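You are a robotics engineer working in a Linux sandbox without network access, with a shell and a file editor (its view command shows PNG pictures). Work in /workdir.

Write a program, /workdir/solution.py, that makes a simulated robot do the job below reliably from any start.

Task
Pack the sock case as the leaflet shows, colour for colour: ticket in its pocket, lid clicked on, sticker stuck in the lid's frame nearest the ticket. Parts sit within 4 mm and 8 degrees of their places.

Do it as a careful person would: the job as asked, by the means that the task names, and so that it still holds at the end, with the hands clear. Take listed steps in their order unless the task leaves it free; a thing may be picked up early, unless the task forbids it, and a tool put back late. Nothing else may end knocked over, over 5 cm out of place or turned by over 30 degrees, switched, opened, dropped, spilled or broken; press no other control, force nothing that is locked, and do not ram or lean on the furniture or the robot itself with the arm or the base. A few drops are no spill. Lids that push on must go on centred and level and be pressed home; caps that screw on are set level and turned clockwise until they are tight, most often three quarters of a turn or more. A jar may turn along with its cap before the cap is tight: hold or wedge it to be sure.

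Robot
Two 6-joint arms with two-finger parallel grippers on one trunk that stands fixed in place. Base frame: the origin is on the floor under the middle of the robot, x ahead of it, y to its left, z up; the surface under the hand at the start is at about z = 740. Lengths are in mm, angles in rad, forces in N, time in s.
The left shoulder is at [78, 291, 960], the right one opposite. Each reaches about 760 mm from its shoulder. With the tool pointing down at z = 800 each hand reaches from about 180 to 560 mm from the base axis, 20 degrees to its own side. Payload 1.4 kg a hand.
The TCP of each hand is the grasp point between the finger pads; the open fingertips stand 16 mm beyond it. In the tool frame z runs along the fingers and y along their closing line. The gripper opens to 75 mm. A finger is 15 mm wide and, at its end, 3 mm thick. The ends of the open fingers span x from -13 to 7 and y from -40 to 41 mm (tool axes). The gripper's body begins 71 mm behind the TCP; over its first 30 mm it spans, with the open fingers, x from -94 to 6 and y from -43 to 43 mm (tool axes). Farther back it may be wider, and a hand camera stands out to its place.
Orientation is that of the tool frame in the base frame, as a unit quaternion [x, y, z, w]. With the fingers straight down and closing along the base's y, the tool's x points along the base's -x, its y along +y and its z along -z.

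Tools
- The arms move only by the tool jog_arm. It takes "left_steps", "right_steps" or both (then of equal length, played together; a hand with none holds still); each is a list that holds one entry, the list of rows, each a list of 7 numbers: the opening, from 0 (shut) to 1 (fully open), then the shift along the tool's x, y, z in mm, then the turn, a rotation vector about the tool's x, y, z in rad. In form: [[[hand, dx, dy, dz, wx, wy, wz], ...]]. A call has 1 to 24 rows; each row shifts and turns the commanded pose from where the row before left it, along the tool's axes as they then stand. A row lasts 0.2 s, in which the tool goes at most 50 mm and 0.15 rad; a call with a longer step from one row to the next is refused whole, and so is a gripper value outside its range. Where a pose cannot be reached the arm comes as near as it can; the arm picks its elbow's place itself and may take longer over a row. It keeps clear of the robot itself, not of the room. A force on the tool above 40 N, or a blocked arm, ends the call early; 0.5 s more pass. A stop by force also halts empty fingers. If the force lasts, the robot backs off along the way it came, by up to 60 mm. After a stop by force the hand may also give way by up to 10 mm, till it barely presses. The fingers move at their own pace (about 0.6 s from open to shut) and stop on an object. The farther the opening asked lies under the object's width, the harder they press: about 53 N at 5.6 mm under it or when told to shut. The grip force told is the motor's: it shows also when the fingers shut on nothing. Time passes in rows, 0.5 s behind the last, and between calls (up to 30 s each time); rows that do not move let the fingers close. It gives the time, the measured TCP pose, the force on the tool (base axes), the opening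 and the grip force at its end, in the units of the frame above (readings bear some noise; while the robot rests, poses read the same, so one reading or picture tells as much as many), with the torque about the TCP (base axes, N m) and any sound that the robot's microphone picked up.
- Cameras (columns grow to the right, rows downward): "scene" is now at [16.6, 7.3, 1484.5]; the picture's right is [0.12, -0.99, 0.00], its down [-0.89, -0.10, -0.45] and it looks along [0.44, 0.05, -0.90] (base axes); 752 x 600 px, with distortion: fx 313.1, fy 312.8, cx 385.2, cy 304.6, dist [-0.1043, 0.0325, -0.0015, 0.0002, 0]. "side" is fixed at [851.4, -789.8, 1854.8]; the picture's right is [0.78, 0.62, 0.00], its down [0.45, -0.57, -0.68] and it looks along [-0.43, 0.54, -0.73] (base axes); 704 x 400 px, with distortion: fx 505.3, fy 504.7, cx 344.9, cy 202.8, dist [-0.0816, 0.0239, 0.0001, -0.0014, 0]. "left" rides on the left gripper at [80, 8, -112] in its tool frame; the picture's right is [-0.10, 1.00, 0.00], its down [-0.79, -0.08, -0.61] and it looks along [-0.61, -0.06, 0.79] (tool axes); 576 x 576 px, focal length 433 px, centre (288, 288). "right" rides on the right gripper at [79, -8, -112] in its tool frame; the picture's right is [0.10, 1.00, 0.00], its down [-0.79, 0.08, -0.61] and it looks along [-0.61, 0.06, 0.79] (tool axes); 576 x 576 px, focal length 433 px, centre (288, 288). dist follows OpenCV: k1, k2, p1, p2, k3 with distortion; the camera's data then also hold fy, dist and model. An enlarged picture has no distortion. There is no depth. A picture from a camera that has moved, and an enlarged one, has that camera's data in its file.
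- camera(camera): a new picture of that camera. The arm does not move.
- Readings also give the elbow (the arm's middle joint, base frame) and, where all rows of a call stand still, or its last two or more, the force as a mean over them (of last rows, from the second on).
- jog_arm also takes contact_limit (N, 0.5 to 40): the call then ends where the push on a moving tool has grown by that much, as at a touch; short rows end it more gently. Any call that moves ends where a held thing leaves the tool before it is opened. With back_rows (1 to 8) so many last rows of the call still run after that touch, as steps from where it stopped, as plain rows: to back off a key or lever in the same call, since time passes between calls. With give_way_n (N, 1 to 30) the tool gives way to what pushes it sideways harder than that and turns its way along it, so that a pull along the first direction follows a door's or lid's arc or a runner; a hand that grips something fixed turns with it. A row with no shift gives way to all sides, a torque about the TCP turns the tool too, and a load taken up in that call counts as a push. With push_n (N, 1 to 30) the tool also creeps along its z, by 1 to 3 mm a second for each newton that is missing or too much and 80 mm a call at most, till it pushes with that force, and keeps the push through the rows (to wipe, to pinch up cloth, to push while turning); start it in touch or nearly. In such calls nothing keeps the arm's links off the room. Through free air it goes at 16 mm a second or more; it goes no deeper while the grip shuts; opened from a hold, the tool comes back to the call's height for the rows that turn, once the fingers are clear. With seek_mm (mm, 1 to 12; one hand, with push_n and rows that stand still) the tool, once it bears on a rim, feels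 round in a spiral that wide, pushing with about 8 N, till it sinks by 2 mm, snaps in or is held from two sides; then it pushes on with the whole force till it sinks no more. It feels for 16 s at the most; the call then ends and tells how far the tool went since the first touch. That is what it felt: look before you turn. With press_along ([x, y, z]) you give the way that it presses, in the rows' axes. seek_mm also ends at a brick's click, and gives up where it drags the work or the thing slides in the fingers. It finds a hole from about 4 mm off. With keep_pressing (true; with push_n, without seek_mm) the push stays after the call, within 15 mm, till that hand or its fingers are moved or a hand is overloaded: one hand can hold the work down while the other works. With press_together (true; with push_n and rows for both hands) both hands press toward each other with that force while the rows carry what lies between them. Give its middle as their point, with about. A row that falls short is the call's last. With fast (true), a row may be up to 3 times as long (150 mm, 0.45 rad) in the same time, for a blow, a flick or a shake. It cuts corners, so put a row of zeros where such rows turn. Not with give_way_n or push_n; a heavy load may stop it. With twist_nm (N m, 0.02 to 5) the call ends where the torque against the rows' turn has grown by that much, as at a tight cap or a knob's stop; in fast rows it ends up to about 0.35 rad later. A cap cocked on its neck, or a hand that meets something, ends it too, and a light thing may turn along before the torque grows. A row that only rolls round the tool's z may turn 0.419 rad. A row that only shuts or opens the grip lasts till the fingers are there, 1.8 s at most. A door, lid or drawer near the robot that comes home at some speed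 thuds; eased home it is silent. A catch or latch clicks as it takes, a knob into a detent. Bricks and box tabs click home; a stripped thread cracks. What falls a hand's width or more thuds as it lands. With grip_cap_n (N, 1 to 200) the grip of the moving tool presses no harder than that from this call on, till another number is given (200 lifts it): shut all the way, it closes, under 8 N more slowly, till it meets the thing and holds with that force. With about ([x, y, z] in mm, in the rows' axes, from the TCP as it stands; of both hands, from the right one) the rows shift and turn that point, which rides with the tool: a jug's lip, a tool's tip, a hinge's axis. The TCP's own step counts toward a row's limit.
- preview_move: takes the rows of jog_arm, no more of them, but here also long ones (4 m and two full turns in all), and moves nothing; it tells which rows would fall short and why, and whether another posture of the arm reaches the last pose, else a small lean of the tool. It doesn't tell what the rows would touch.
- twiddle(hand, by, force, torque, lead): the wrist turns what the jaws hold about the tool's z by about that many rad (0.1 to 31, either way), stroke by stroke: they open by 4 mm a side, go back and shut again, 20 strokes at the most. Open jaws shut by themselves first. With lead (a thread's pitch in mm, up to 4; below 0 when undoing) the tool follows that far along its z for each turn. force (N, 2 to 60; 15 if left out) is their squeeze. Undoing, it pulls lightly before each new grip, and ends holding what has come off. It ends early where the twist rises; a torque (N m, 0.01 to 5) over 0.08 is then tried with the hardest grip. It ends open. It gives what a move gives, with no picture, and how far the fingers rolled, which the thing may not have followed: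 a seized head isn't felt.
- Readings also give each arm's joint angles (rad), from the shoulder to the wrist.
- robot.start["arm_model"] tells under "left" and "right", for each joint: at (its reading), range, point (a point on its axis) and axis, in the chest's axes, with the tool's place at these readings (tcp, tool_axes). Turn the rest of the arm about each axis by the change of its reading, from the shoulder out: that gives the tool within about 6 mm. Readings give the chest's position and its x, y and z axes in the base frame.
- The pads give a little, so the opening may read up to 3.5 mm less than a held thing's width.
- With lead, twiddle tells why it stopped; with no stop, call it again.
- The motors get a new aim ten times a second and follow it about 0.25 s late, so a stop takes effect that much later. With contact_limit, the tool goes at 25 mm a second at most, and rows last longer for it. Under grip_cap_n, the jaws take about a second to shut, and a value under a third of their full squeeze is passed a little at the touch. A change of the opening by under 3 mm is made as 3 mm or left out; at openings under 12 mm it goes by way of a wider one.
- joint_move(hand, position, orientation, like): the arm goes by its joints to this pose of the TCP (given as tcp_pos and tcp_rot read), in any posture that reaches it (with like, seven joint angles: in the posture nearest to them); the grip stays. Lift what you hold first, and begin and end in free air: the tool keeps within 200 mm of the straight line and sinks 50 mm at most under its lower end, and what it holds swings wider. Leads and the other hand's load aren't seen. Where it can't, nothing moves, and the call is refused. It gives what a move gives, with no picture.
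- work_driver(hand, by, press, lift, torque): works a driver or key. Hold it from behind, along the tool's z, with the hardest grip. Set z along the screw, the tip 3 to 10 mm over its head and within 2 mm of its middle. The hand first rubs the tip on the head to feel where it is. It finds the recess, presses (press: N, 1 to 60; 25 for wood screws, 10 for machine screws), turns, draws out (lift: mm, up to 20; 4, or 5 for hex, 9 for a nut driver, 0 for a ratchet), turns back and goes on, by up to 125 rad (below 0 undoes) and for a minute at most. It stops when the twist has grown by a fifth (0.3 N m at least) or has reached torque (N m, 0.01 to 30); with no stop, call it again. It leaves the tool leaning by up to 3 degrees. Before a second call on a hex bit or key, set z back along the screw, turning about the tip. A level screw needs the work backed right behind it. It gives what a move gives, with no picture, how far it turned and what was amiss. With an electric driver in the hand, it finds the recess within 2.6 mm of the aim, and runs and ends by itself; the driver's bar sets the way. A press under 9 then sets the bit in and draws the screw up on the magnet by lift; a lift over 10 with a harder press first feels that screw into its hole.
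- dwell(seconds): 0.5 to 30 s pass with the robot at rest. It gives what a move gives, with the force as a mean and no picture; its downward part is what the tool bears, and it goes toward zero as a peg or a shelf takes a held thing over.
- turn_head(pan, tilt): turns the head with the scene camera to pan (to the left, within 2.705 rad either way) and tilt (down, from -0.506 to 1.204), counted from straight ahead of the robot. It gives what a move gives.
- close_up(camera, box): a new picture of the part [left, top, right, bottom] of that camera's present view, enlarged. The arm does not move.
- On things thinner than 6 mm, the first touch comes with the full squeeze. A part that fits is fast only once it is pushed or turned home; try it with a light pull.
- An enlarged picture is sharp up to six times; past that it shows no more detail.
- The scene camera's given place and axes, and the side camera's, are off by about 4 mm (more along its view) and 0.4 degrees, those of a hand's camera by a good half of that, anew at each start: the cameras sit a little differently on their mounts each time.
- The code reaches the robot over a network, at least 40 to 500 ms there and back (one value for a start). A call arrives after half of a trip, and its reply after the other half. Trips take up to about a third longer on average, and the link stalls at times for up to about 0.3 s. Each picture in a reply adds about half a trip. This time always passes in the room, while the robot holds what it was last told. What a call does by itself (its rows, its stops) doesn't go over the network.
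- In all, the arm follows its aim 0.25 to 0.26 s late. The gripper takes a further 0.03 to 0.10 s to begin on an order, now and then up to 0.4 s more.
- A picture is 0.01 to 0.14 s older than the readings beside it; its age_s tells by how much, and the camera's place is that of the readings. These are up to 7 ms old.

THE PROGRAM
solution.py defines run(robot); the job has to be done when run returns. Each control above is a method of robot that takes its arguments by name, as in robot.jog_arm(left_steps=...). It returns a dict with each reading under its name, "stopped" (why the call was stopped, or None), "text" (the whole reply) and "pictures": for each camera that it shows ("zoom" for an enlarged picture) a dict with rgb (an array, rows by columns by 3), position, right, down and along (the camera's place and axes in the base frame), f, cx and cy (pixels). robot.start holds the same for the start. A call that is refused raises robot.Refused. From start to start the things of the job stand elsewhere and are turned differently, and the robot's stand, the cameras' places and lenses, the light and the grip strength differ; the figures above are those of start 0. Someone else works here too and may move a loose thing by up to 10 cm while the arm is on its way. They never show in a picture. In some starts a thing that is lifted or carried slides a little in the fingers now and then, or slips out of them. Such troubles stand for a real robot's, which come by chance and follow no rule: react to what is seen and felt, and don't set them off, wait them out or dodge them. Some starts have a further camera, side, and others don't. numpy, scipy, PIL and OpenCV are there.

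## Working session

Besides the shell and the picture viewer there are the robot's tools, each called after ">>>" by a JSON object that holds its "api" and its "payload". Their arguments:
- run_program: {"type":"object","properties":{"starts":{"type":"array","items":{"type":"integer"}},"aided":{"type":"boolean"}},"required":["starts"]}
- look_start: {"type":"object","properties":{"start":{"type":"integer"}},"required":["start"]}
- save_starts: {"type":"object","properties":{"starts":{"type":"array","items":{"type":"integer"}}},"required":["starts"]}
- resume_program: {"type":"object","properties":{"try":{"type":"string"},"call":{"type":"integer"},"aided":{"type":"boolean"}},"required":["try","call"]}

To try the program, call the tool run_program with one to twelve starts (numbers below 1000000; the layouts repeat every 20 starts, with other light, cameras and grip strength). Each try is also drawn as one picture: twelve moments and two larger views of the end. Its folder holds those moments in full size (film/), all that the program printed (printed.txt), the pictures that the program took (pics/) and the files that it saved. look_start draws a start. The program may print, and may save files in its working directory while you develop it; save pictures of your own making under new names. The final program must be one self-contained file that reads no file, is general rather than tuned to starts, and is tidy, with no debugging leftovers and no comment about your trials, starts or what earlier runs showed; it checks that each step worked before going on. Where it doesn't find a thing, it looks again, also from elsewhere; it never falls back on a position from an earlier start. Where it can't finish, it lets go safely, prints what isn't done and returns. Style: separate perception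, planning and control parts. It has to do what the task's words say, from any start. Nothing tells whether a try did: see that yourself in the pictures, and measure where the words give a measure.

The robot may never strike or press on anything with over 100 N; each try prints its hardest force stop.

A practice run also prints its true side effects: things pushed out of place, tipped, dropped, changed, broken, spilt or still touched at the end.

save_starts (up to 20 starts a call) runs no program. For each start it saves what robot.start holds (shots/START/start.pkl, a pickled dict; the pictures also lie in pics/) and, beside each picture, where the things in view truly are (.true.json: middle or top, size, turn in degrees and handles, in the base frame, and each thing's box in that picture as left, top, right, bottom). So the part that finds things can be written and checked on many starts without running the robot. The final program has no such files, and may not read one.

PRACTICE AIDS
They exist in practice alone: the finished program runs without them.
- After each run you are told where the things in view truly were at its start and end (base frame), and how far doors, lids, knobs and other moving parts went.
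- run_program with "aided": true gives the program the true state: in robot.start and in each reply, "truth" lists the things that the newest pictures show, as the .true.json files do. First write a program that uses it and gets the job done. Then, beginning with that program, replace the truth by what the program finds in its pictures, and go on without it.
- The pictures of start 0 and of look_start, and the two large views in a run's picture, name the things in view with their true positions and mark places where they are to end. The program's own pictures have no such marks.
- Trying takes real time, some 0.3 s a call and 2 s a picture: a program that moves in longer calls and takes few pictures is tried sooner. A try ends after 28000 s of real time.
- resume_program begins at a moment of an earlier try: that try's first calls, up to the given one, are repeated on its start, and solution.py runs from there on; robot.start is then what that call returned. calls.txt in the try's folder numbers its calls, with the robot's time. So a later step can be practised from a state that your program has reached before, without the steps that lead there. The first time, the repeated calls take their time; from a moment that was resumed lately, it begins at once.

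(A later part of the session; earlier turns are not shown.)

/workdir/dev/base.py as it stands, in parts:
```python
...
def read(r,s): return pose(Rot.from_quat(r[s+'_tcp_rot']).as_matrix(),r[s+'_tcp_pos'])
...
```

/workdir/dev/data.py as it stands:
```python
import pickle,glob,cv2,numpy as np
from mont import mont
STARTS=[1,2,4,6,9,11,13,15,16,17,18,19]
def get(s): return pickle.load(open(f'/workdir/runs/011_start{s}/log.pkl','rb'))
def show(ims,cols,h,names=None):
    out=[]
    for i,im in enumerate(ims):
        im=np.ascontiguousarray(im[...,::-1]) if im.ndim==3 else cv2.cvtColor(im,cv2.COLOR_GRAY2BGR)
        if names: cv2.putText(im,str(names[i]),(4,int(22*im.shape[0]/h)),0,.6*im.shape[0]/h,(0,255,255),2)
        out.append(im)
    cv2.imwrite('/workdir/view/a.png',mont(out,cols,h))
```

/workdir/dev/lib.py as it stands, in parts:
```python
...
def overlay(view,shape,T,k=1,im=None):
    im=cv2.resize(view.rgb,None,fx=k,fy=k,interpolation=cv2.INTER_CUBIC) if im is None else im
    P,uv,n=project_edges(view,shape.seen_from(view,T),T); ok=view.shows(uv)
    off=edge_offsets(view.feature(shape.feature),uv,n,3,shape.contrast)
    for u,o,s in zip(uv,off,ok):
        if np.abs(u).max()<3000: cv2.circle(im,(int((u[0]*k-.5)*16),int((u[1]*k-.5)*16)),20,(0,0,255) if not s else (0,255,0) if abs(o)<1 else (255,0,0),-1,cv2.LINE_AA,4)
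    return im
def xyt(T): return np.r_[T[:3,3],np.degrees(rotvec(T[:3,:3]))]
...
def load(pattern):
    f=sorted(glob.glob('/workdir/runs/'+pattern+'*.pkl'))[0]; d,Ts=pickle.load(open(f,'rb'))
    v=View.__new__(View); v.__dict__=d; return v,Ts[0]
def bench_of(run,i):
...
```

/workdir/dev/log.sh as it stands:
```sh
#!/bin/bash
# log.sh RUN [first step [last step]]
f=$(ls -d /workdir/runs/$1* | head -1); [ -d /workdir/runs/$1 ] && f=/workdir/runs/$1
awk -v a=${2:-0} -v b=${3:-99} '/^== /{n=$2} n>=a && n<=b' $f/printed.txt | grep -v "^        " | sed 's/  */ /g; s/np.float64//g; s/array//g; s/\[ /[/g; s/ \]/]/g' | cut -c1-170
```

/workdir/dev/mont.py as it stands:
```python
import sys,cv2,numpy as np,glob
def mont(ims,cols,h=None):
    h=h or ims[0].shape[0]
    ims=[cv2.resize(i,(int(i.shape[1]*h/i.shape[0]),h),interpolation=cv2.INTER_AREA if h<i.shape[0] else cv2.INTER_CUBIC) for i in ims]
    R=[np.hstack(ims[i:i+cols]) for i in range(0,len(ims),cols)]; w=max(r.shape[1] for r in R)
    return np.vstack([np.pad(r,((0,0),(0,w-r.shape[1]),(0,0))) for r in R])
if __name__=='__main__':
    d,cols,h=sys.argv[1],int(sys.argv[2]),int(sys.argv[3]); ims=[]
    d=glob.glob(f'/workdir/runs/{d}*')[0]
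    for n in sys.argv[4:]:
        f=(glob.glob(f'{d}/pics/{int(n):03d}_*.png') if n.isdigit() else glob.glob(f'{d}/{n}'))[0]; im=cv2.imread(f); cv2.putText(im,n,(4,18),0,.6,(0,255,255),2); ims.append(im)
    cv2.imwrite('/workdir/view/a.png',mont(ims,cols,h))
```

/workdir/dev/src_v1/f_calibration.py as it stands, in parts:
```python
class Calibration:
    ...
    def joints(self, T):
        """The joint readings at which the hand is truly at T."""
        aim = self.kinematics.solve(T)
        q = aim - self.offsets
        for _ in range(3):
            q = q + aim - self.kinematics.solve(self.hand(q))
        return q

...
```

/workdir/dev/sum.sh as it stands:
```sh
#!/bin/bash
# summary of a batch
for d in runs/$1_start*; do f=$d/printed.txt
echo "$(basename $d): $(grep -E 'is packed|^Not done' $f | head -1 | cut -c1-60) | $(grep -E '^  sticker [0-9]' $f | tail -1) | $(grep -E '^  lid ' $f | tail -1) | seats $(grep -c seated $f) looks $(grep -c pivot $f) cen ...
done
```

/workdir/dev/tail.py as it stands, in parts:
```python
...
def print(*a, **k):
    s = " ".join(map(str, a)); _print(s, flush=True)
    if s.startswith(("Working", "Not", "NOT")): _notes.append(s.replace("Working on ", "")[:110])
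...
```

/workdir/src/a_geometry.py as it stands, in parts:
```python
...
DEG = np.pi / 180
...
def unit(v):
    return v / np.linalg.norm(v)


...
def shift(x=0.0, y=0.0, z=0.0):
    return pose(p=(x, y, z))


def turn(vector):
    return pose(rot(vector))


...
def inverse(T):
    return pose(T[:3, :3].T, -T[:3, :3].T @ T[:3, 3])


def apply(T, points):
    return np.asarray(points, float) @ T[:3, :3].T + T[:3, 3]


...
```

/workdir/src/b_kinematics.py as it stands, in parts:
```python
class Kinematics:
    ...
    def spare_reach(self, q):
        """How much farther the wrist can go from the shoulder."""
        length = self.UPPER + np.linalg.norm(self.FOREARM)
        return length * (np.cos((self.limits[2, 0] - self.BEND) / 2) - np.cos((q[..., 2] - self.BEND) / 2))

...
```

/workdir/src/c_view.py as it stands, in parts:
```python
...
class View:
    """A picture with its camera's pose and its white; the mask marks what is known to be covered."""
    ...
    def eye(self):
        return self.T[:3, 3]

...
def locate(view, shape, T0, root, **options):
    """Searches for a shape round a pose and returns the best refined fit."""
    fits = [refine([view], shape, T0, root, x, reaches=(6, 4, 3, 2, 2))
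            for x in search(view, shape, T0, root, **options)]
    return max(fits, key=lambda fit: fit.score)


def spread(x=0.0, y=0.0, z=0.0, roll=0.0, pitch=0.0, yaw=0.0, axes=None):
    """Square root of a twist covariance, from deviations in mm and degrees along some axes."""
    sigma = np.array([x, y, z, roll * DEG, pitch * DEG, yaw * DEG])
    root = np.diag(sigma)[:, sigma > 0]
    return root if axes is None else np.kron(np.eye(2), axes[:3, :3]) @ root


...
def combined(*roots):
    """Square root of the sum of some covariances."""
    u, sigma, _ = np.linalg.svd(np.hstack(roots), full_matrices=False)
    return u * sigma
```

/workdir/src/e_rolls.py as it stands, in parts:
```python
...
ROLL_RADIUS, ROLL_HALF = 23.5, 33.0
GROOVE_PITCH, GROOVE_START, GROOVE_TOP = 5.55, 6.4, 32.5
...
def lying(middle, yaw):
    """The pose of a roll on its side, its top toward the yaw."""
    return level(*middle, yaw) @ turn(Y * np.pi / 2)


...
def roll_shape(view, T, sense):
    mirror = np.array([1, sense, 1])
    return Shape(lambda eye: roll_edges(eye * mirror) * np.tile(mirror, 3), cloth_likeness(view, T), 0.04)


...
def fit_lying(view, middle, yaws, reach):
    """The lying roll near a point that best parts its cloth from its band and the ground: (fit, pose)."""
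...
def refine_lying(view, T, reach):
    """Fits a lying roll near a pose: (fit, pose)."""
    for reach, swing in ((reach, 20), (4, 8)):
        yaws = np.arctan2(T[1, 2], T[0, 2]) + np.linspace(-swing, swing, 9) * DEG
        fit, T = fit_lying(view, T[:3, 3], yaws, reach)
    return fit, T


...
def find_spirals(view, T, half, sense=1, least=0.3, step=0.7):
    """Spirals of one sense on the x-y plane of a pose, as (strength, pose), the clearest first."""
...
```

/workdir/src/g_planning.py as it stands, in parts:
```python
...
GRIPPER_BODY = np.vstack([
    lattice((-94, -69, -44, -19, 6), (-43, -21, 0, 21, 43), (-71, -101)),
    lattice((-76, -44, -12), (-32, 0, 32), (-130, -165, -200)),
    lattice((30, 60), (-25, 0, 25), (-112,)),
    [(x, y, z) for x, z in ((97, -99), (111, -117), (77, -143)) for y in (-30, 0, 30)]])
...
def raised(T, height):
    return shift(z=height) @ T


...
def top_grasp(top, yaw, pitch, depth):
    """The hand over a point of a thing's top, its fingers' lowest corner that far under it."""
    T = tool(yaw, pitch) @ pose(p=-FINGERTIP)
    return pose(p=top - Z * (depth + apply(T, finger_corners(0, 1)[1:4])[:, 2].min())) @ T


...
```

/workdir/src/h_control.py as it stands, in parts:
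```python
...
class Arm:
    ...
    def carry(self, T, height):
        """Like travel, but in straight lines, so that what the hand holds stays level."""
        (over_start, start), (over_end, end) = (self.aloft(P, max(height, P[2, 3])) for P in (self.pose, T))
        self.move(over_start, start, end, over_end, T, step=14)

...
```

```bash
cd /workdir; dev/sum.sh 039 | cut -c1-200; dev/log.sh 039_start98 9 9 | grep -v " rolls" | head -30 | cut -c1-160; dev/log.sh 039_start81 21 21 | grep -vE "settle|pressed" | cut -c1-160
```

```text
039_start60: The case is packed. |   sticker 1.0 [-1.1 -0.   0.  -0.   0.  -0.5] |   lid [ 1.5 -0.2 40.2 -0.  -0.   0. ] | seats 8 looks 13 centrings 30 lays 1
039_start65: The case is packed. |   sticker 1.0 [-1.1 -0.2  0.   0.  -0.   0. ] |   lid [ 1.6 -1.8 40.2  0.   0.  -0.1] | seats 6 looks 10 centrings 28 lays 1
039_start66: The case is packed. |   sticker 1.0 [-2.1  1.4  0.  -0.  -0.  -0.4] |   lid [ 1.4 -0.4 40.2  0.  -0.  -0.3] | seats 6 looks 12 centrings 27 lays 2
039_start67: The case is packed. |   sticker 1.0 [-1.7 -0.2  0.   0.  -0.  -0. ] |   lid [ 1.6 -0.2 40.2  0.   0.  -0.2] | seats 6 looks 10 centrings 30 lays 1
039_start68: The case is packed. |   sticker 1.0 [-0.6  1.6  0.   0.   0.  -0.5] |   lid [ 1.6 -0.4 40.2  0.   0.   0.1] | seats 6 looks 56 centrings 32 lays 2
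039_start70: The case is packed. |   sticker 1.0 [-1.8  0.3  0.  -0.   0.   0.1] |   lid [ 1.5 -0.2 40.2  0.  -0.   0. ] | seats 8 looks 16 centrings 26 lays 2
039_start81: The case is packed. |   sticker 1.0 [ 0.3 -1.1  0.  -0.  -0.  -0.2] |   lid [ 1.7  0.3 40.2  0.  -0.  -0.1] | seats 6 looks 10 centrings 29 lays 1
039_start98:  |  |  | seats 5 looks 10 centrings 49 lays 0
== 9 a white roll in its cell 789.6
 lying 0.8481661677360535 [727.9 533.9 763.5]
 top -0.30243045818364084 -0.005181874984678259
 plan yellow roll left 1.0 pitch 30
 sight yellow roll 0.75 0.64 [-1.83 -0.52 -1.28] [-3.19 -0.09 -1.33]
 settle 0 [1.3 2.1 -0.8 -0.2 -0.1 0.]
 settle 2 [0.7 0. -1.3 0.2 0.1 -0.2]
 gap 46.4 [-1.4 -0.1 1. -0.1 -0.2 0.2]
 down [3.5 -0.1 -1.9 -0.4 -0.6 0.3] [-0.9 -0.5 3.]
 lying 0.8479752540588379 [727.9 533.8 763.5]
 top -0.29485851113628353 0.0001501614014839392
 plan lying white roll left 0.1 pitch 50
 sight 0.7279627323150635 [0. 0.9 -5.1 1.7 -0. -0.]
 settle 1 [4.7 -0.3 1. -0.1 0.5 0.2]
 settle 0 [-0.5 -0.3 0.9 -0.2 -0.1 0.2]
 gap 0.8 [3.1 1.3 0.6 0. 0.3 -0.3]
Working on a white roll stood up: the fingers missed the lying white roll
 lying 0.8065261840820312 [755.4 546.5 763.5]
 top 0.030660150721952217 -0.01428181812062812
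 plan lying white roll left -2.13 pitch 0
Working on a white roll stood up: no hand can move the lying white roll
 lying 0.8071944117546082 [755.3 546.5 763.5]
 top 0.0392735997226179 -0.014774083106369407
 plan lying white roll left -2.13 pitch 0
Working on a white roll stood up: no hand can move the lying white roll
 lying 0.8192352652549744 [755.4 546.4 763.5]
 top 0.04389947289076496 -0.007638352007986238
 plan lying white roll left -2.13 pitch 0
Working on a white roll stood up: no hand can move the lying white roll
 lying 0.8101391196250916 [755.5 546.5 763.5]
== 21 the sticker stuck in its frame 1512.0
 find lid [535.1 62.1 789.2 0. -0. -6.6] 0.96
 find sticker's block [381.7 57.1 749. 0. 0. -0.] 0.86
 sticker [-17.5 38.1 50.5 0. 0. 0.]
 sight sticker 1.0 85 [-5.2 -0.3 3.6 -0.3 -0.2 -0.1]
 gap 0.0 [1.7 1.4 -1. -0.1 0.6 -0.1]
 sight lid 0.68 78 [-2.6 -2.5 2.4 -0.7 0. -0.1]
 sticker off 0.28 21 [0.6 -7.3 0. 0. -0. -0.3] [-0. -4.2 23.7 30.1 -0.1 0.1]
Working on the sticker stuck in its frame: the sticker isn't seen in the hand
 find case [533.4 62. 749. 0. 0. -6.5] 0.74
 sight lid 0.64 64 [-3.2 -3.6 2.8 -0.8 -0. -0.2]
 sticker off 0.25 19 [1. -6.9 0. -0. 0. -0.] [-0.3 -4.7 23.7 30.3 -0.1 -0.2]
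Working on the sticker stuck in its frame: the sticker isn't seen in the hand
 find lid [535.1 62.1 789.2 0. -0. -6.6] 0.96
 find sticker's block [381.6 56.9 749. 0. 0. 0.1] 0.83
 sticker [-17. 25.3 50.5 0. 0. -0.3]
 sight sticker 0.74 65 [-5.1 0.2 4.9 -0.2 -0.3 -0.3]
 gap 0.5 [-1.2 0.8 -1.3 0.5 0.1 -0.1]
 sight lid 0.67 82 [-3.3 -2.6 2. -0.7 0.2 -0.2]
 sticker off 0.68 51 [-2.5 -1.3 0. -0. -0. -3.] [0.7 -5.1 24.7 30. -0.6 0.]
 lying [1.2 -0.6 0.2 0. -0.3 -0.2]
 sticker off 0.76 28 [1.1 -1.1 0. -0. -0. -0.1] [0. 0. 0. 0. 0. 0.]
 plan fingertips onto the sticker right 1.0 pitch 25
 holding [-1.3 -0.6 -0.4] [3.3 -0.8 9.4]
 find lid [535.4 62.9 789.2 0. -0. -6.8] 0.92
 sticker 1.0 [0.3 -1.1 0. -0. -0. -0.2]
 plan fingertips onto the sticker left 1.0 pitch 15
 sight lid 0.7 120 [-0.7 -2.1 2.1 -0. -0. -0.]
 find lid [535.6 62.8 789.2 0. -0. -6.8] 0.93
 sticker 1.0 [0.3 -1.1 0. -0. -0. -0.2]
The case is packed.
a teal roll in its cell: the left hand's camera doesn't show the teal roll where it should be
the sticker stuck in its frame: the sticker isn't seen in the hand
the sticker stuck in its frame: the sticker isn't seen in the hand
```

```bash
cd /workdir; ls runs/039_start98 | grep lying | head -12 | tr '\n' ' '; grep -n "" runs/039_start98/printed.txt | grep -E "lying|plan lying" | head -5; for r in 036_start78 035_start58; do grep -E "plan lying|^   sight 0|gap 4" runs/$r/printed.txt | grep -A2 "plan lying" | head -4; done; f=$(ls runs/039_start98/*lying.png | head -4 | xargs -n1 basename | tr '\n' ' '); python3 dev/mont.py 039_start98 4 400 $f
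```

```text
d082_lying.pkl d082_lying.png d084_lying.pkl d084_lying.png d085_lying.pkl d085_lying.png d086_lying.pkl d086_lying.png d087_lying.pkl d087_lying.png d088_lying.pkl d088_lying.png 270:  lying 0.8481661677360535 [727.9 533.9 763.5]
280:  lying 0.8479752540588379 [727.9 533.8 763.5]
282:  plan lying white roll left 0.1 pitch 50
287:Working on a white roll stood up: the fingers missed the lying white roll
289:  lying 0.8065261840820312 [755.4 546.5 763.5]
  plan lying white roll left 0.21 pitch 50
   sight 0.7746096849441528 [ 0.  -0.7  3.8  1.9 -0.  -0. ]
   gap 48.2 [ 5.6 -1.1  0.6  0.6  1.4 -0.7]
  plan lying white roll left 0.64 pitch 0
  plan lying white roll left 0.19 pitch 50
   sight 0.7791365385055542 [ 0.  -2.3  2.   1.6 -0.  -0. ] to [357.5 341.8 772.5 -23.5  87.8  23.5]
   gap 48.9 [-6.2  1.  -1.3 -0.1 -0.9  0.4]
  plan lying white roll left 0.69 pitch 0
```

View /workdir/view/a.png

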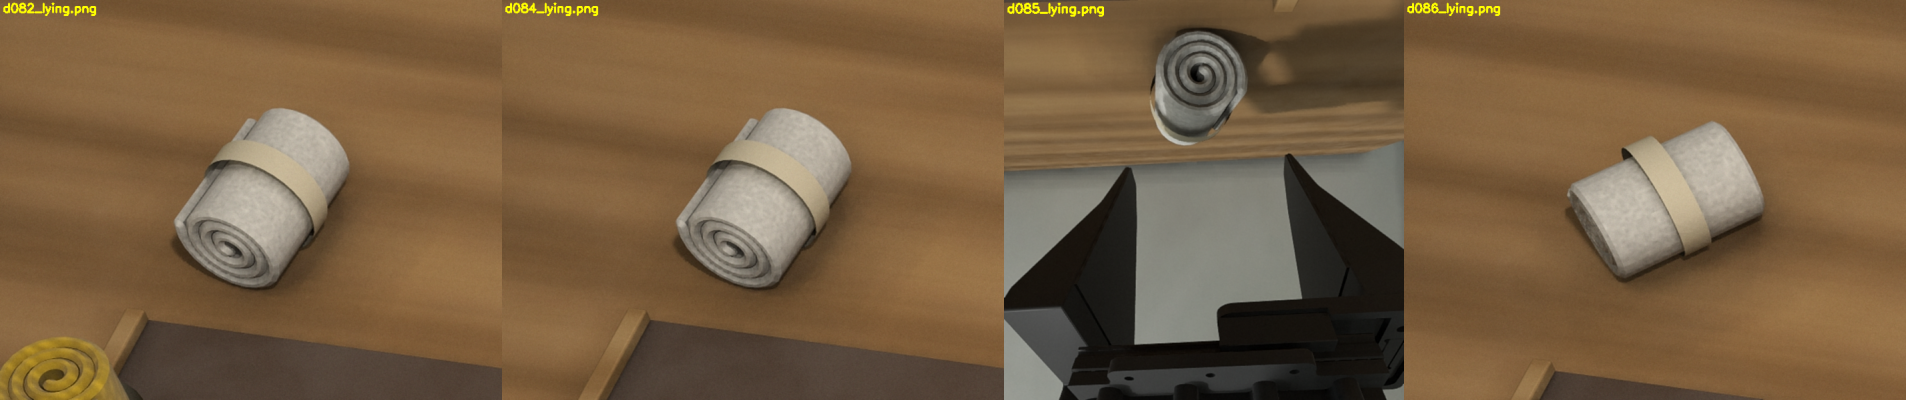

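```bash
cd /workdir; cat src/b_kinematics.py; cat dev/t41.py; grep -n "def finger_corners" -A12 src/*.py
```

```text
class Kinematics:
    """Closed-form model of an arm, in the right arm's sense of joint angles; it takes arrays too."""

    SHOULDER, UPPER, WRIST = 20.0, 264.2, 74.1
    FOREARM = np.array([-60.2, 0.0, 244.9])
    HAND = np.array([44.1, 0.0, 166.4])
    BEND = np.arctan2(-FOREARM[0], FOREARM[2])

    def __init__(self, model):
        self.base = np.array([60.0, np.sign(model["point"][0][1]) * 300.0, 960.0])
        self.limits = np.array(model["range"])[[0, 1, 3, 4, 5, 6]] - np.c_[[0, 0, 0, 0, 1, 0]] * np.pi / 2
        if self.base[1] > 0:
            self.limits[[0, 4, 5]] = -self.limits[[0, 4, 5], ::-1]
        self.limits[2, 0] = self.BEND + 0.27

    def links(self, q):
        offsets = (self.base, X * self.SHOULDER, Z * self.UPPER, self.FOREARM, Z * self.WRIST, 0 * Z)
        planes = ((0, 1), (2, 0), (2, 0), (2, 0), (1, 2), (0, 1))
        T, frames = np.eye(4), []
        for offset, (i, j), angle in zip(offsets, planes, np.moveaxis(q, -1, 0)):
            step = np.tile(pose(p=offset), angle.shape + (1, 1))
            step[..., i, i] = step[..., j, j] = np.cos(angle)
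            step[..., j, i], step[..., i, j] = np.sin(angle), -np.sin(angle)
            T = T @ step
            frames.append(T)
        return frames

    def forward(self, q):
        return self.links(q)[-1] @ pose(p=self.HAND)

    def jacobian(self, q, point=(0, 0, 0)):
        """Twist of the tool, about a point of the tool, for each joint."""
        frames = self.links(q)
        at = frames[-1] @ np.r_[self.HAND + point, 1]
        axes = np.stack([T[..., :3, k] for T, k in zip(frames, (2, 1, 1, 1, 0, 2))], -1)
        levers = np.stack([at[..., :3] - T[..., :3, 3] for T in frames], -1)
        return np.concatenate([np.cross(axes, levers, axis=-2), axes], -2)

    def solve(self, T):
        """Joint angles for a pose; out of reach the elbow lies straight."""
        R = T[..., :3, :3]
        wrist = T[..., :3, 3] - R @ self.HAND - self.base
        swing = np.arctan2(wrist[..., 1], wrist[..., 0])
        c, s = np.cos(swing)[..., None], np.sin(swing)[..., None]
        outward, sideways = c * R[..., 0, :] + s * R[..., 1, :], c * R[..., 1, :] - s * R[..., 0, :]
        lean = np.arctan2(outward[..., 2], R[..., 2, 2]) % (2 * np.pi)
        r = np.hypot(wrist[..., 0], wrist[..., 1]) - self.SHOULDER - self.WRIST * np.sin(lean)
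        h = wrist[..., 2] - self.WRIST * np.cos(lean)
        a, b = self.UPPER, np.linalg.norm(self.FOREARM)
        fold = np.arccos(np.clip((r * r + h * h - a * a - b * b) / (2 * a * b), -1, 1))
        shoulder = np.arctan2(r, h) - np.arctan2(b * np.sin(fold), a + b * np.cos(fold))
        elbow = fold + self.BEND
        return np.stack([swing, shoulder, elbow, lean - shoulder - elbow,
                         np.arcsin(np.clip(-sideways[..., 2], -1, 1)),
                         np.arctan2(sideways[..., 0], sideways[..., 1])], -1)

    def readings(self, q):
        """Joint angles as the robot gives them."""
        q = q * ((-1, 1, 1, 1, -1, -1) if self.base[1] > 0 else 1)
        return [*q[:2].tolist(), 0.0, *(q[2:] + (0, 0, np.pi / 2, 0)).tolist()]

    def spare_reach(self, q):
        """How much farther the wrist can go from the shoulder."""
        length = self.UPPER + np.linalg.norm(self.FOREARM)
        return length * (np.cos((self.limits[2, 0] - self.BEND) / 2) - np.cos((q[..., 2] - self.BEND) / 2))

    def room(self, q):
        """The least distance of any joint from its limits."""
        return np.minimum(q - self.limits[:, 0], self.limits[:, 1] - q).min(-1)


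import sys; sys.path.insert(0,'/workdir/dev')
from lib import *
b=bench_of('032_start58',10)
v,_=(None,None)
d,_=pickle.load(open('/workdir/runs/032_start58/d081_lying.pkl','rb')); v=View.__new__(View); v.__dict__=d
fit,T=refine_lying(v,lying((720,519.4,763.5),-0.1),6); print(fit,T[:3,3],np.degrees(np.arctan2(T[1,2],T[0,2])))
if len(sys.argv)>1: T=T@turn(X*np.pi)
b.loose=[Roll('x',shift(x,y,MAT+33),1) for x,y in ((342,228),(490,460),(605,261),(342,447),(496,287),(413,508),(425,259),(509,343))]
arm=b.left; arm.failures=[]
spots=b.free_spots(); print(spots)
move,target=plan_righting(arm,T,spots,b.obstacles())
print(move.merit,xyt(move.pick),xyt(target))
for up in (0,20,55,100,130):
    P=raised(move.pick,up); q=arm.calibration.joints(P); print(up,q,arm.kinematics.room(q),arm.kinematics.spare_reach(q),arm.room(P))
print(arm.kinematics.limits.T)
def follow(path,**k):
    r=arm.kinematics.room(np.array(path)); print(np.round(r,2)); i=r.argmin(); print(path[i],xyt(arm.calibration.hand(path[i])))
arm.follow=follow
arm.travel(raised(move.pick,55),TRAVEL_HEIGHT)
src/d_shapes.py:163:def finger_corners(gap, sign):
src/d_shapes.py-164-    """One finger's outline in the tool frame: the pad's far side, then the back from the tip."""
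src/d_shapes.py-165-    corners = np.array([(-32.3, 0, -20), (-16.4, 0, 4), (-5.4, 0, 16), (5.8, 0, 16),
src/d_shapes.py-166-                        (5.8, 2.7, 16), (5.8, 7.2, -10), (6.7, 16.3, -35)])
src/d_shapes.py-167-    return (corners + Y * (gap / 2 + 0.75)) * [1, sign, 1]
src/d_shapes.py-168-
src/d_shapes.py-169-
src/d_shapes.py-170-def finger_shape(gap):
src/d_shapes.py-171-    edges = []
src/d_shapes.py-172-    for sign in (1, -1):
src/d_shapes.py-173-        corners = finger_corners(gap, sign)
src/d_shapes.py-174-        ways = (sign * Y, sign * Y, sign * Y, -Z, -sign * Y, -sign * Y)
src/d_shapes.py-175-        edges += [edge(a, b, way, 2.5, 0.8) for a, b, way in zip(corners, corners[1:], ways)]
```

```bash
cd /workdir; cat > dev/t43.py <<'EOF'
from lib import *
import glob
np.set_printoptions(suppress=True,precision=2,linewidth=150)
for run,k in (('039_start98',9),('036_start78',9)):
    b=bench_of(run,k)
    f=sorted(glob.glob('/workdir/runs/%s/*lying.pkl'%run))[1]
    d,_=pickle.load(open(f,'rb')); v=View.__new__(View); v.__dict__=d
    fit,T=refine_lying(v,lying((728,528,763.5),-0.1),10); print(fit,T[:3,3],np.degrees(np.arctan2(T[1,2],T[0,2])))
    arm=b.left; print(arm.kinematics.limits.T, arm.calibration.offsets/DEG)
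    for along in (-8,-19,-27):
      for depth in (33,26):
        for pitch in (40,50,55,60):
          for askew in (0,15):
            best=None
            G=T@turn(-Y*np.pi/2)@top_grasp(X*along+Z*ROLL_RADIUS,askew*DEG,pitch*DEG,depth)
            q=arm.calibration.joints(G); q2=arm.calibration.joints(raised(G,48))
            body=apply(G,GRIPPER_BODY)[:,2].min()
            if askew==15 and depth==33 or pitch==50: print(along,depth,pitch,askew,xyt(G)[:3],q,'spare',arm.kinematics.spare_reach(q).round(1),arm.kinematics.spare_reach(q2).round(1),'low',body.round(1))
    break
EOF
cd dev; python3 t43.py
```

```text
0.8844946622848511 [728.09 533.73 763.5 ] -7.521916951106764
[[-3.02 -1.54  0.51 -1.54 -1.54 -2.06]
 [ 2.58  2.06  3.05  1.54  1.54  2.06]] [ 0.36 -0.41  0.44 -0.04 -0.52  2.11]
-8 33 40 15 [710.74 533.54 769.98] [0.36 1.53 0.23 0.69 0.16 0.14] spare -4.7 -4.7 low 783.5
-8 33 50 0 [709.33 536.21 768.73] [0.41 1.57 0.23 0.54 0.42 0.34] spare -4.7 -4.7 low 758.1
-8 33 50 15 [709.33 533.36 768.73] [0.37 1.58 0.23 0.47 0.19 0.12] spare -4.7 -4.7 low 758.1
-8 33 55 15 [708.75 533.28 767.93] [0.37 1.36 0.73 0.1  0.21 0.11] spare 10.6 9.9 low 744.1
-8 33 60 15 [708.25 533.22 767.02] [ 0.38  1.31  0.91 -0.12  0.23  0.09] spare 24.3 25.2 low 729.4
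-8 26 50 0 [709.33 536.21 775.73] [0.41 1.56 0.23 0.56 0.42 0.34] spare -4.7 -4.7 low 765.1
-8 26 50 15 [709.33 533.36 775.73] [0.37 1.56 0.23 0.49 0.19 0.12] spare -4.7 -4.7 low 765.1
-19 33 40 15 [699.83 534.98 769.98] [0.37 1.53 0.23 0.69 0.16 0.15] spare -4.7 -4.7 low 783.5
-19 33 50 0 [698.43 537.65 768.73] [0.42 1.57 0.23 0.55 0.42 0.35] spare -4.7 -4.7 low 758.1
-19 33 50 15 [698.42 534.8  768.73] [0.38 1.39 0.62 0.28 0.2  0.13] spare 4.4 2.3 low 758.1
-19 33 55 15 [697.84 534.72 767.93] [0.38 1.3  0.86 0.03 0.22 0.11] spare 20.0 19.3 low 744.1
-19 33 60 15 [697.35 534.66 767.02] [ 0.39  1.26  1.02 -0.17  0.24  0.1 ] spare 33.7 34.6 low 729.4
-19 26 50 0 [698.43 537.65 775.73] [0.42 1.56 0.23 0.56 0.42 0.35] spare -4.7 -4.7 low 765.1
-19 26 50 15 [698.42 534.8  775.73] [0.38 1.38 0.62 0.29 0.2  0.13] spare 4.4 1.7 low 765.1
-27 33 40 15 [691.9  536.03 769.98] [0.37 1.53 0.23 0.69 0.17 0.16] spare -4.7 -4.7 low 783.5
-27 33 50 0 [690.49 538.7  768.73] [0.43 1.5  0.38 0.47 0.43 0.35] spare -3.4 -4.7 low 758.1
-27 33 50 15 [690.49 535.84 768.73] [0.38 1.33 0.74 0.22 0.21 0.13] spare 11.2 9.1 low 758.1
-27 33 55 15 [689.91 535.77 767.93] [ 0.39  1.26  0.94 -0.01  0.22  0.12] spare 26.8 26.0 low 744.1
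-27 33 60 15 [689.42 535.7  767.02] [ 0.39  1.23  1.08 -0.2   0.24  0.1 ] spare 40.5 41.4 low 729.4
-27 26 50 0 [690.49 538.7  775.73] [0.43 1.52 0.3  0.53 0.43 0.35] spare -4.5 -4.7 low 765.1
-27 26 50 15 [690.49 535.84 775.73] [0.38 1.32 0.74 0.23 0.21 0.13] spare 11.2 8.4 low 765.1
```

```bash
cd /workdir; grep -n "def sighted" -B1 -A14 src/c_view.py; grep -n "def spread" -A10 src/c_view.py; grep -n "def locate" -A22 src/c_view.py; sed -n 1,12p dev/lib.py; cat > dev/t44.py <<'EOF'
from lib import *
import glob,re
np.set_printoptions(suppress=True,precision=1,linewidth=150)
ims=[]
for run in ('039_start98','036_start78','035_start58','038_start69','038_start76','038_start79','038_start97'):
    txt=open('/workdir/runs/%s/printed.txt'%run).read()
    src=None
    for f in sorted(glob.glob('/workdir/runs/%s/*lying.pkl'%run))[:12]:
        d,_=pickle.load(open(f,'rb')); v=View.__new__(View); v.__dict__=d
        if v.eye[2]>1200:
            c=v.eye+v.T[:3,2]*(768-v.eye[2])/v.T[2,2]
            r=[]
            for z in (763.5,772.5):
                c[2]=z; fit,T=fit_lying(v,c,np.arange(0,180,12)*DEG,28); r.append(refine_lying(v,T,6))
            src=r[0][1] if r[0][1][0,3]>600 else r[1][1]
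            continue
        fit,T=refine_lying(v,src,18)
        facing=np.sign(apply(inverse(T),v.eye)[2]); E=T@turn(X*np.pi*(facing<0))
        sp=[(*s,sense) for sense in (1,-1) for s in find_spirals(v,E@shift(z=GROOVE_TOP),(9,9),sense,0.2)]
        ray=unit(T[:3,3]-v.eye)
        print(run,f[-14:-10],'fit %.2f'%fit,T[:3,3],'axis.ray %.2f'%abs(ray@T[:3,2]),[round(s[0],2) for s in sp],end=' ')
        if not sp: print(); continue
        st,top,sense=max(sp,key=lambda s:s[0]); R=top@shift(z=-GROOVE_TOP)
        root=combined(carry(-R[:3,2]*GROOVE_TOP)@spread(.7,.7,.7,3,3,4,R),np.c_[np.r_[8*unit(top[:3,3]-v.eye),0,0,0]])
        sh=roll_shape(v,R,sense); g=locate(v,sh,R,root,draws=2500,first=8)
        print('->',round(g.share,2),g.count,g.T[:3,3]-T[:3,3],np.sqrt(np.diag(g.cov))[:3])
        ims.append(cv2.resize(overlay(v,sh,g.T)[:330,100:480],(380,330)))
while len(ims)%5: ims.append(ims[0]*0)
cv2.imwrite('/workdir/view/a.png',np.vstack([np.hstack(ims[i:i+5]) for i in range(0,len(ims),5)])[...,::-1])
EOF
cd dev; python3 t44.py
```

```text
249-
250:def sighted(view, T, root, point, seen, noise=0.6):
251-    """A pose and the root of its covariance, once a point of it is known to lie on the ray to seen."""
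252-    across = skew(unit(seen - view.eye)) / noise
253-    slope = across @ carry(point - T[:3, 3])[:3] @ root
254-    cov = np.linalg.inv(slope.T @ slope + np.eye(root.shape[1]))
255-    return displaced(T, root @ cov @ slope.T @ across @ (seen - point)), root @ np.linalg.cholesky(cov)
256-
257-
258-def combined(*roots):
259-    """Square root of the sum of some covariances."""
260-    u, sigma, _ = np.linalg.svd(np.hstack(roots), full_matrices=False)
261-    return u * sigma
262-
263-
243:def spread(x=0.0, y=0.0, z=0.0, roll=0.0, pitch=0.0, yaw=0.0, axes=None):
244-    """Square root of a twist covariance, from deviations in mm and degrees along some axes."""
245-    sigma = np.array([x, y, z, roll * DEG, pitch * DEG, yaw * DEG])
246-    root = np.diag(sigma)[:, sigma > 0]
247-    return root if axes is None else np.kron(np.eye(2), axes[:3, :3]) @ root
248-
249-
250-def sighted(view, T, root, point, seen, noise=0.6):
251-    """A pose and the root of its covariance, once a point of it is known to lie on the ray to seen."""
252-    across = skew(unit(seen - view.eye)) / noise
253-    slope = across @ carry(point - T[:3, 3])[:3] @ root
236:def locate(view, shape, T0, root, **options):
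237-    """Searches for a shape round a pose and returns the best refined fit."""
238-    fits = [refine([view], shape, T0, root, x, reaches=(6, 4, 3, 2, 2))
239-            for x in search(view, shape, T0, root, **options)]
240-    return max(fits, key=lambda fit: fit.score)
241-
242-
243-def spread(x=0.0, y=0.0, z=0.0, roll=0.0, pitch=0.0, yaw=0.0, axes=None):
244-    """Square root of a twist covariance, from deviations in mm and degrees along some axes."""
245-    sigma = np.array([x, y, z, roll * DEG, pitch * DEG, yaw * DEG])
246-    root = np.diag(sigma)[:, sigma > 0]
247-    return root if axes is None else np.kron(np.eye(2), axes[:3, :3]) @ root
248-
249-
250-def sighted(view, T, root, point, seen, noise=0.6):
251-    """A pose and the root of its covariance, once a point of it is known to lie on the ray to seen."""
252-    across = skew(unit(seen - view.eye)) / noise
253-    slope = across @ carry(point - T[:3, 3])[:3] @ root
254-    cov = np.linalg.inv(slope.T @ slope + np.eye(root.shape[1]))
255-    return displaced(T, root @ cov @ slope.T @ across @ (seen - point)), root @ np.linalg.cholesky(cov)
256-
257-
258-def combined(*roots):
import glob,pickle,time,sys
exec(''.join(open(f).read() for f in sorted(glob.glob('/workdir/src/*.py'))))
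from data import *
np.set_printoptions(suppress=True,precision=2,linewidth=170)
def overlay(view,shape,T,k=1,im=None):
    im=cv2.resize(view.rgb,None,fx=k,fy=k,interpolation=cv2.INTER_CUBIC) if im is None else im
    P,uv,n=project_edges(view,shape.seen_from(view,T),T); ok=view.shows(uv)
    off=edge_offsets(view.feature(shape.feature),uv,n,3,shape.contrast)
    for u,o,s in zip(uv,off,ok):
        if np.abs(u).max()<3000: cv2.circle(im,(int((u[0]*k-.5)*16),int((u[1]*k-.5)*16)),20,(0,0,255) if not s else (0,255,0) if abs(o)<1 else (255,0,0),-1,cv2.LINE_AA,4)
    return im
def xyt(T): return np.r_[T[:3,3],np.degrees(rotvec(T[:3,:3]))]
039_start98 d085 fit 0.00 [474.   88.9 772.5] axis.ray 0.99 [] 
036_start78 d089 fit 0.00 [469.4 109.7 772.5] axis.ray 0.99 [] 
036_start78 d091 fit 0.00 [469.4 109.7 772.5] axis.ray 0.50 [] 
036_start78 d093 fit 0.51 [449.9 117.  772.5] axis.ray 0.93 [np.float64(0.21), np.float64(0.2)] -> 0.14 10 [-0.   2.6  3.8] [2.7 6.2 1.4]
036_start78 d094 fit 0.00 [469.4 109.7 772.5] axis.ray 0.73 [] 
035_start58 d004 fit 0.00 [480.9 105.3 772.5] axis.ray 0.99 [] 
035_start58 d006 fit 0.00 [480.9 105.3 772.5] axis.ray 0.49 [] 
035_start58 d008 fit 0.38 [477.  122.2 772.5] axis.ray 0.75 [np.float64(0.23), np.float64(0.22)] -> 0.25 25 [-11.7   9.9   1.1] [1.3 3.2 0.8]
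035_start58 d010 fit 0.31 [480.8 113.3 772.5] axis.ray 0.66 [np.float64(0.23)] -> 0.31 26 [-22.6  18.   -7.1] [1.8 3.9 1.1]
035_start58 d012 fit 0.40 [463.4  96.9 772.5] axis.ray 0.81 [np.float64(0.21), np.float64(0.21)] -> 0.31 33 [13.9 -5.  -6.2] [1.5 4.1 0.9]
038_start69 d104 fit 0.00 [374.4 -65.9 772.5] axis.ray 0.94 [] 
038_start69 d106 fit 0.00 [374.4 -65.9 772.5] axis.ray 0.96 [] 
038_start69 d107 fit 0.00 [374.4 -65.9 772.5] axis.ray 0.81 [] 
038_start69 d109 fit 0.00 [374.4 -65.9 772.5] axis.ray 0.78 [] 
038_start76 d115 fit 0.00 [381.8   5.8 772.5] axis.ray 0.97 [] 
038_start76 d117 fit 0.00 [381.8   5.8 772.5] axis.ray 0.78 [] 
038_start79 d080 fit 0.00 [417.8  38.5 772.5] axis.ray 0.89 [] 
038_start79 d082 fit 0.00 [417.8  38.5 772.5] axis.ray 0.82 [] 
038_start97 d109 fit 0.00 [351.2  54.9 772.5] axis.ray 0.92 [] 
038_start97 d111 fit 0.00 [351.2  54.9 772.5] axis.ray 0.75 [] 
```

```bash
cd /workdir && ls src dev && wc -l src/*.py && cat src/k_job.py
```

```text
dev:
G.pkl
V.pkl
base.py
build.sh
cal.pkl
cal1.py
cal2.py
cal3.py
cal4.py
cases.pkl
check.py
ctl.py
data.py
e1.py
e13.py
e14.py
e15.py
e16.py
e17.py
e18.py
e19.py
e2.py
e3.py
e4.py
e5.py
e6.py
e7.py
e8.py
f1.py
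f2.py
feas.py
feas2.py
feas3.py
fit0.py
fr1.py
ideal.py
k_job_024.py
k_job_old.py
lib.py
log.sh
mont.py
only.py
p1.py
plot.py
prep.py
r10.py
r4.py
r5.py
r6.py
r7.py
r8.py
r9.py
reach.py
reach2.py
resume.json
resume.py
roll1.py
roll2.py
roll3.py
rolltop.npy
shares.py
src_v1
sub.py
sum.sh
t1.py
t10.py
t11.py
t2.py
t20.py
t21.py
t22.py
t23.py
t24.py
t25.py
t26.py
t27.py
t3.py
t30.py
t31.py
t32.py
t33.py
t34.py
t35.py
t36.py
t37.py
t4.py
t40.py
t41.py
t42.py
t43.py
t44.py
t5.py
t6.py
t7.py
t8.py
t9.py
tail.py
tri1.py
v1.py
x1.py
x7.pkl

src:
a_geometry.py
b_kinematics.py
c_view.py
d_shapes.py
e_rolls.py
f_calibration.py
g_planning.py
h_control.py
j_bench.py
k_job.py
l_cards.py
m_rolls.py
n_lid.py
o_run.py
   101 src/a_geometry.py
    71 src/b_kinematics.py
   263 src/c_view.py
   188 src/d_shapes.py
   222 src/e_rolls.py
    57 src/f_calibration.py
   251 src/g_planning.py
   314 src/h_control.py
   297 src/j_bench.py
   171 src/k_job.py
   241 src/l_cards.py
   216 src/m_rolls.py
   212 src/n_lid.py
    68 src/o_run.py
  2672 total


class Load:
    """A thing in a hand: its pose there, its place in the case's frame, and where it was taken."""

    def __init__(self, arm, held, place, widths):
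        self.arm, self.held, self.place, self.thinnest = arm, held, place, widths[0]
        self.as_taken, self.source = held, arm.pose
        self.unseen = 0

    @property
    def pose(self):
        return self.arm.pose @ self.held

    def kept(self):
        """Paper is too thin to be felt; it counts as lost when it has twice not been seen."""
        return self.arm.holds() and self.arm.gap >= self.thinnest and (self.thinnest > 0 or self.unseen < 2)

    def hand(self, T):
        """The hand's pose that brings the thing to T."""
        return T @ inverse(self.held)

    def check(self, view, shape, what, slip, least=0.5):
        """Measures anew where the thing lies in the hand; slip is its doubt in the hand's axes.

        It may have slid farther between the pads, but only a slide across the line of sight shows.
        """
        if not self.kept():
            raise Trouble(f"the {what} has slipped out of the {self.arm.side} hand")
        hand = self.arm.pose
        T = hand @ self.as_taken
        across = np.cross(hand[:3, 1], T[:3, 3] - view.eye)
        root = spread(*slip, axes=hand)
        wide = combined(root, spread(pitch=3 * slip[4], axes=hand), np.c_[np.r_[7 * unit(across), 0, 0, 0]])
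        fit, slid = (locate(view, shape, T, carry((T - hand)[:3, 3]) @ doubt, draws=2500, first=10)
                     for doubt in (root, wide))
        print("   held", round(fit.share, 2), round(fit.score), xyt(inverse(T) @ fit.T), "|", round(slid.share, 2), round(slid.score), xyt(inverse(T) @ slid.T))  #D
        if slid.score > fit.score + 7:
            fit = slid
        dump("held", view, (shape, fit.T))  #D
        if fit.share < least:
            self.unseen += 1
            raise Trouble(f"the {what} isn't seen in the {self.arm.side} hand")
        self.held = inverse(hand) @ fit.T

    def check_pivot(self, view, shape):
        """Measures by how much a card has turned in its own plane, about the pads."""
        T, pads = self.pose, apply(self.arm.pose, 8 * Z)
        root = carry(T[:3, 3] - pads) @ spread(0.2, 0.2, 0.2, 3, 0.1, 0.1, T)
        fit = locate(view, shape, T, root, draws=500, first=8)
        turned = inverse(T) @ fit.T
        print("   pivot", round(fit.share, 2), fit.count, xyt(turned)[3])  #D
        if fit.share > 0.6 and abs(rotvec(turned[:3, :3])[0]) > 0.8 * DEG:
            self.held, self.as_taken = self.held @ turned, self.as_taken @ turned

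    def put_back(self):
        self.arm.travel(raised(self.source, 45), TRAVEL_HEIGHT + 30)
        self.arm.move(raised(self.source, 2), step=5, free=False)
        self.arm.grip(self.arm.gap + 14)
        self.arm.move(raised(self.source, 45), step=10, free=False)


def feasible(move, what):
    print("  plan", what, move.arm.side, round(move.merit, 2), "pitch", round(np.arccos(-move.pick[2, 2]) / DEG))  #D
    if move.merit <= -0.1:
        raise Trouble(f"no hand can move the {what}")
    return move


def close_on(arm, T, axes, widths, what, force=200.0, within=(0.8, 2, 1.5, 1.5, 0.7, 0.6)):
    """Lowers the open hand to a grasp and shuts it; returns where it stood just before."""
    opened = arm.opening * arm.FULL_GAP
    arm.move(raised(T, 22), step=10)
    arm.settle(raised(T, 22), 2 * np.array(within), axes=axes, tries=4)
    arm.move(T, step=8)
    if (arm.pose - T)[2, 3] < 7:
        arm.settle(T, within, axes=axes, tries=7)
    if np.linalg.norm(difference(arm.pose, T)[:3]) > 5:
        arm.failures.append(T)
        raise Trouble(f"the fingers don't get round the {what}")
    before = arm.pose
    arm.grip(0, force)
    print("   gap", arm.gap, xyt(inverse(T) @ arm.pose))  #D
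    if not widths[0] < arm.gap < widths[1]:
        arm.grip(opened)
        raise Trouble(f"the fingers missed the {what}")
    return before


def pinched(hand, T, grasp):
    """The pose in the hand of a thing at T, which the shutting fingers centre and square up."""
    off = difference(grasp, inverse(T) @ hand)
    return inverse(displaced(grasp, off * (0, 1, 1, 1, 0, 0)))


class Preparation:
    """Finds the things, learns the arms' errors, and slides within reach what lies beyond it."""

    name = "the things found and within reach"

    def __init__(self, bench):
        self.bench, self.calibrated = bench, []
        self.slides = None

    def take(self):
        bench = self.bench
        bench.find_case()
        bench.find_rack()
        bench.find_lid()
        bench.find_block()
        bench.find_rolls()
        for arm in bench.arms:
            if arm not in self.calibrated:
                bench.calibrate(arm)
                self.calibrated.append(arm)
                bench.park(arm)
        if self.slides is None:
            self.slides = plan_room(bench.arms, bench.case, bench.lid, bench.rack, bench.block,
                                    bench.obstacles())
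        while self.slides:
            what, start, goal = self.slides[0]
            now = {"case": self.slide_case, "lid": self.slide_lid, "rack": self.slide_rack}[what](goal)
            if abs((goal - now)[:2, 3] @ unit((goal - start)[:2, 3])) > 8 and bench.strictness == 1:
                raise Trouble(f"the {what} hasn't slid as far as it should")
            self.slides.pop(0)

    def slide(self, move, sight, T, gap, widths, lift, what):
        """Slides a thing at T over the mat."""
        arm = feasible(move, what).arm
        arm.grip(gap)
        arm.travel(raised(move.pick, 45), TRAVEL_HEIGHT)
        seen = sight(arm) @ inverse(T)
        close_on(arm, seen @ move.pick, np.eye(4), widths, what, within=(1.5, 1.5, 1.5, 2, 2, 2))
        try:
            arm.drag(seen @ move.place, lift)
            print("   slid", xyt(inverse(seen @ move.place) @ arm.pose))  #D
        finally:
            arm.grip(gap)
        arm.move(raised(arm.pose, 30), step=10, free=False)
        self.bench.park(arm)

    def slide_case(self, goal):
        bench = self.bench
        self.slide(plan_case_slide(bench.arms, bench.case, goal, bench.obstacles()),
                   lambda arm: bench.sight_case(arm, arm.look()), bench.case, RIM_GAP, (0.5, 6), 1.5, "case")
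        bench.case = goal
        bench.find_case()
        return bench.case

    def slide_lid(self, goal):
        bench = self.bench
        self.slide(plan_lid(bench.arms, bench.lid, goal, bench.obstacles()),
                   bench.sight_lid, bench.lid, HANDLE_GAP, HANDLE_WIDTHS, 3.0, "lid")
        bench.lid = goal
        bench.find_lid()
        return bench.lid

    def slide_rack(self, goal):
        """Only across its slots does the rack go with a divider."""
        bench = self.bench
        goal = bench.rack @ shift((inverse(bench.rack) @ goal)[0, 3])
        self.slide(plan_rack_slide(bench.arms, bench.rack, bench.racked[1], goal, bench.obstacles()),
                   lambda arm: bench.sight_rack(arm, arm.look()), bench.rack, CARD_GAP, DIVIDER_WIDTHS, 4.5, "rack")
        bench.rack = goal
        bench.find_rack()
        return bench.rack

    def done(self):
        return self.slides == []
```

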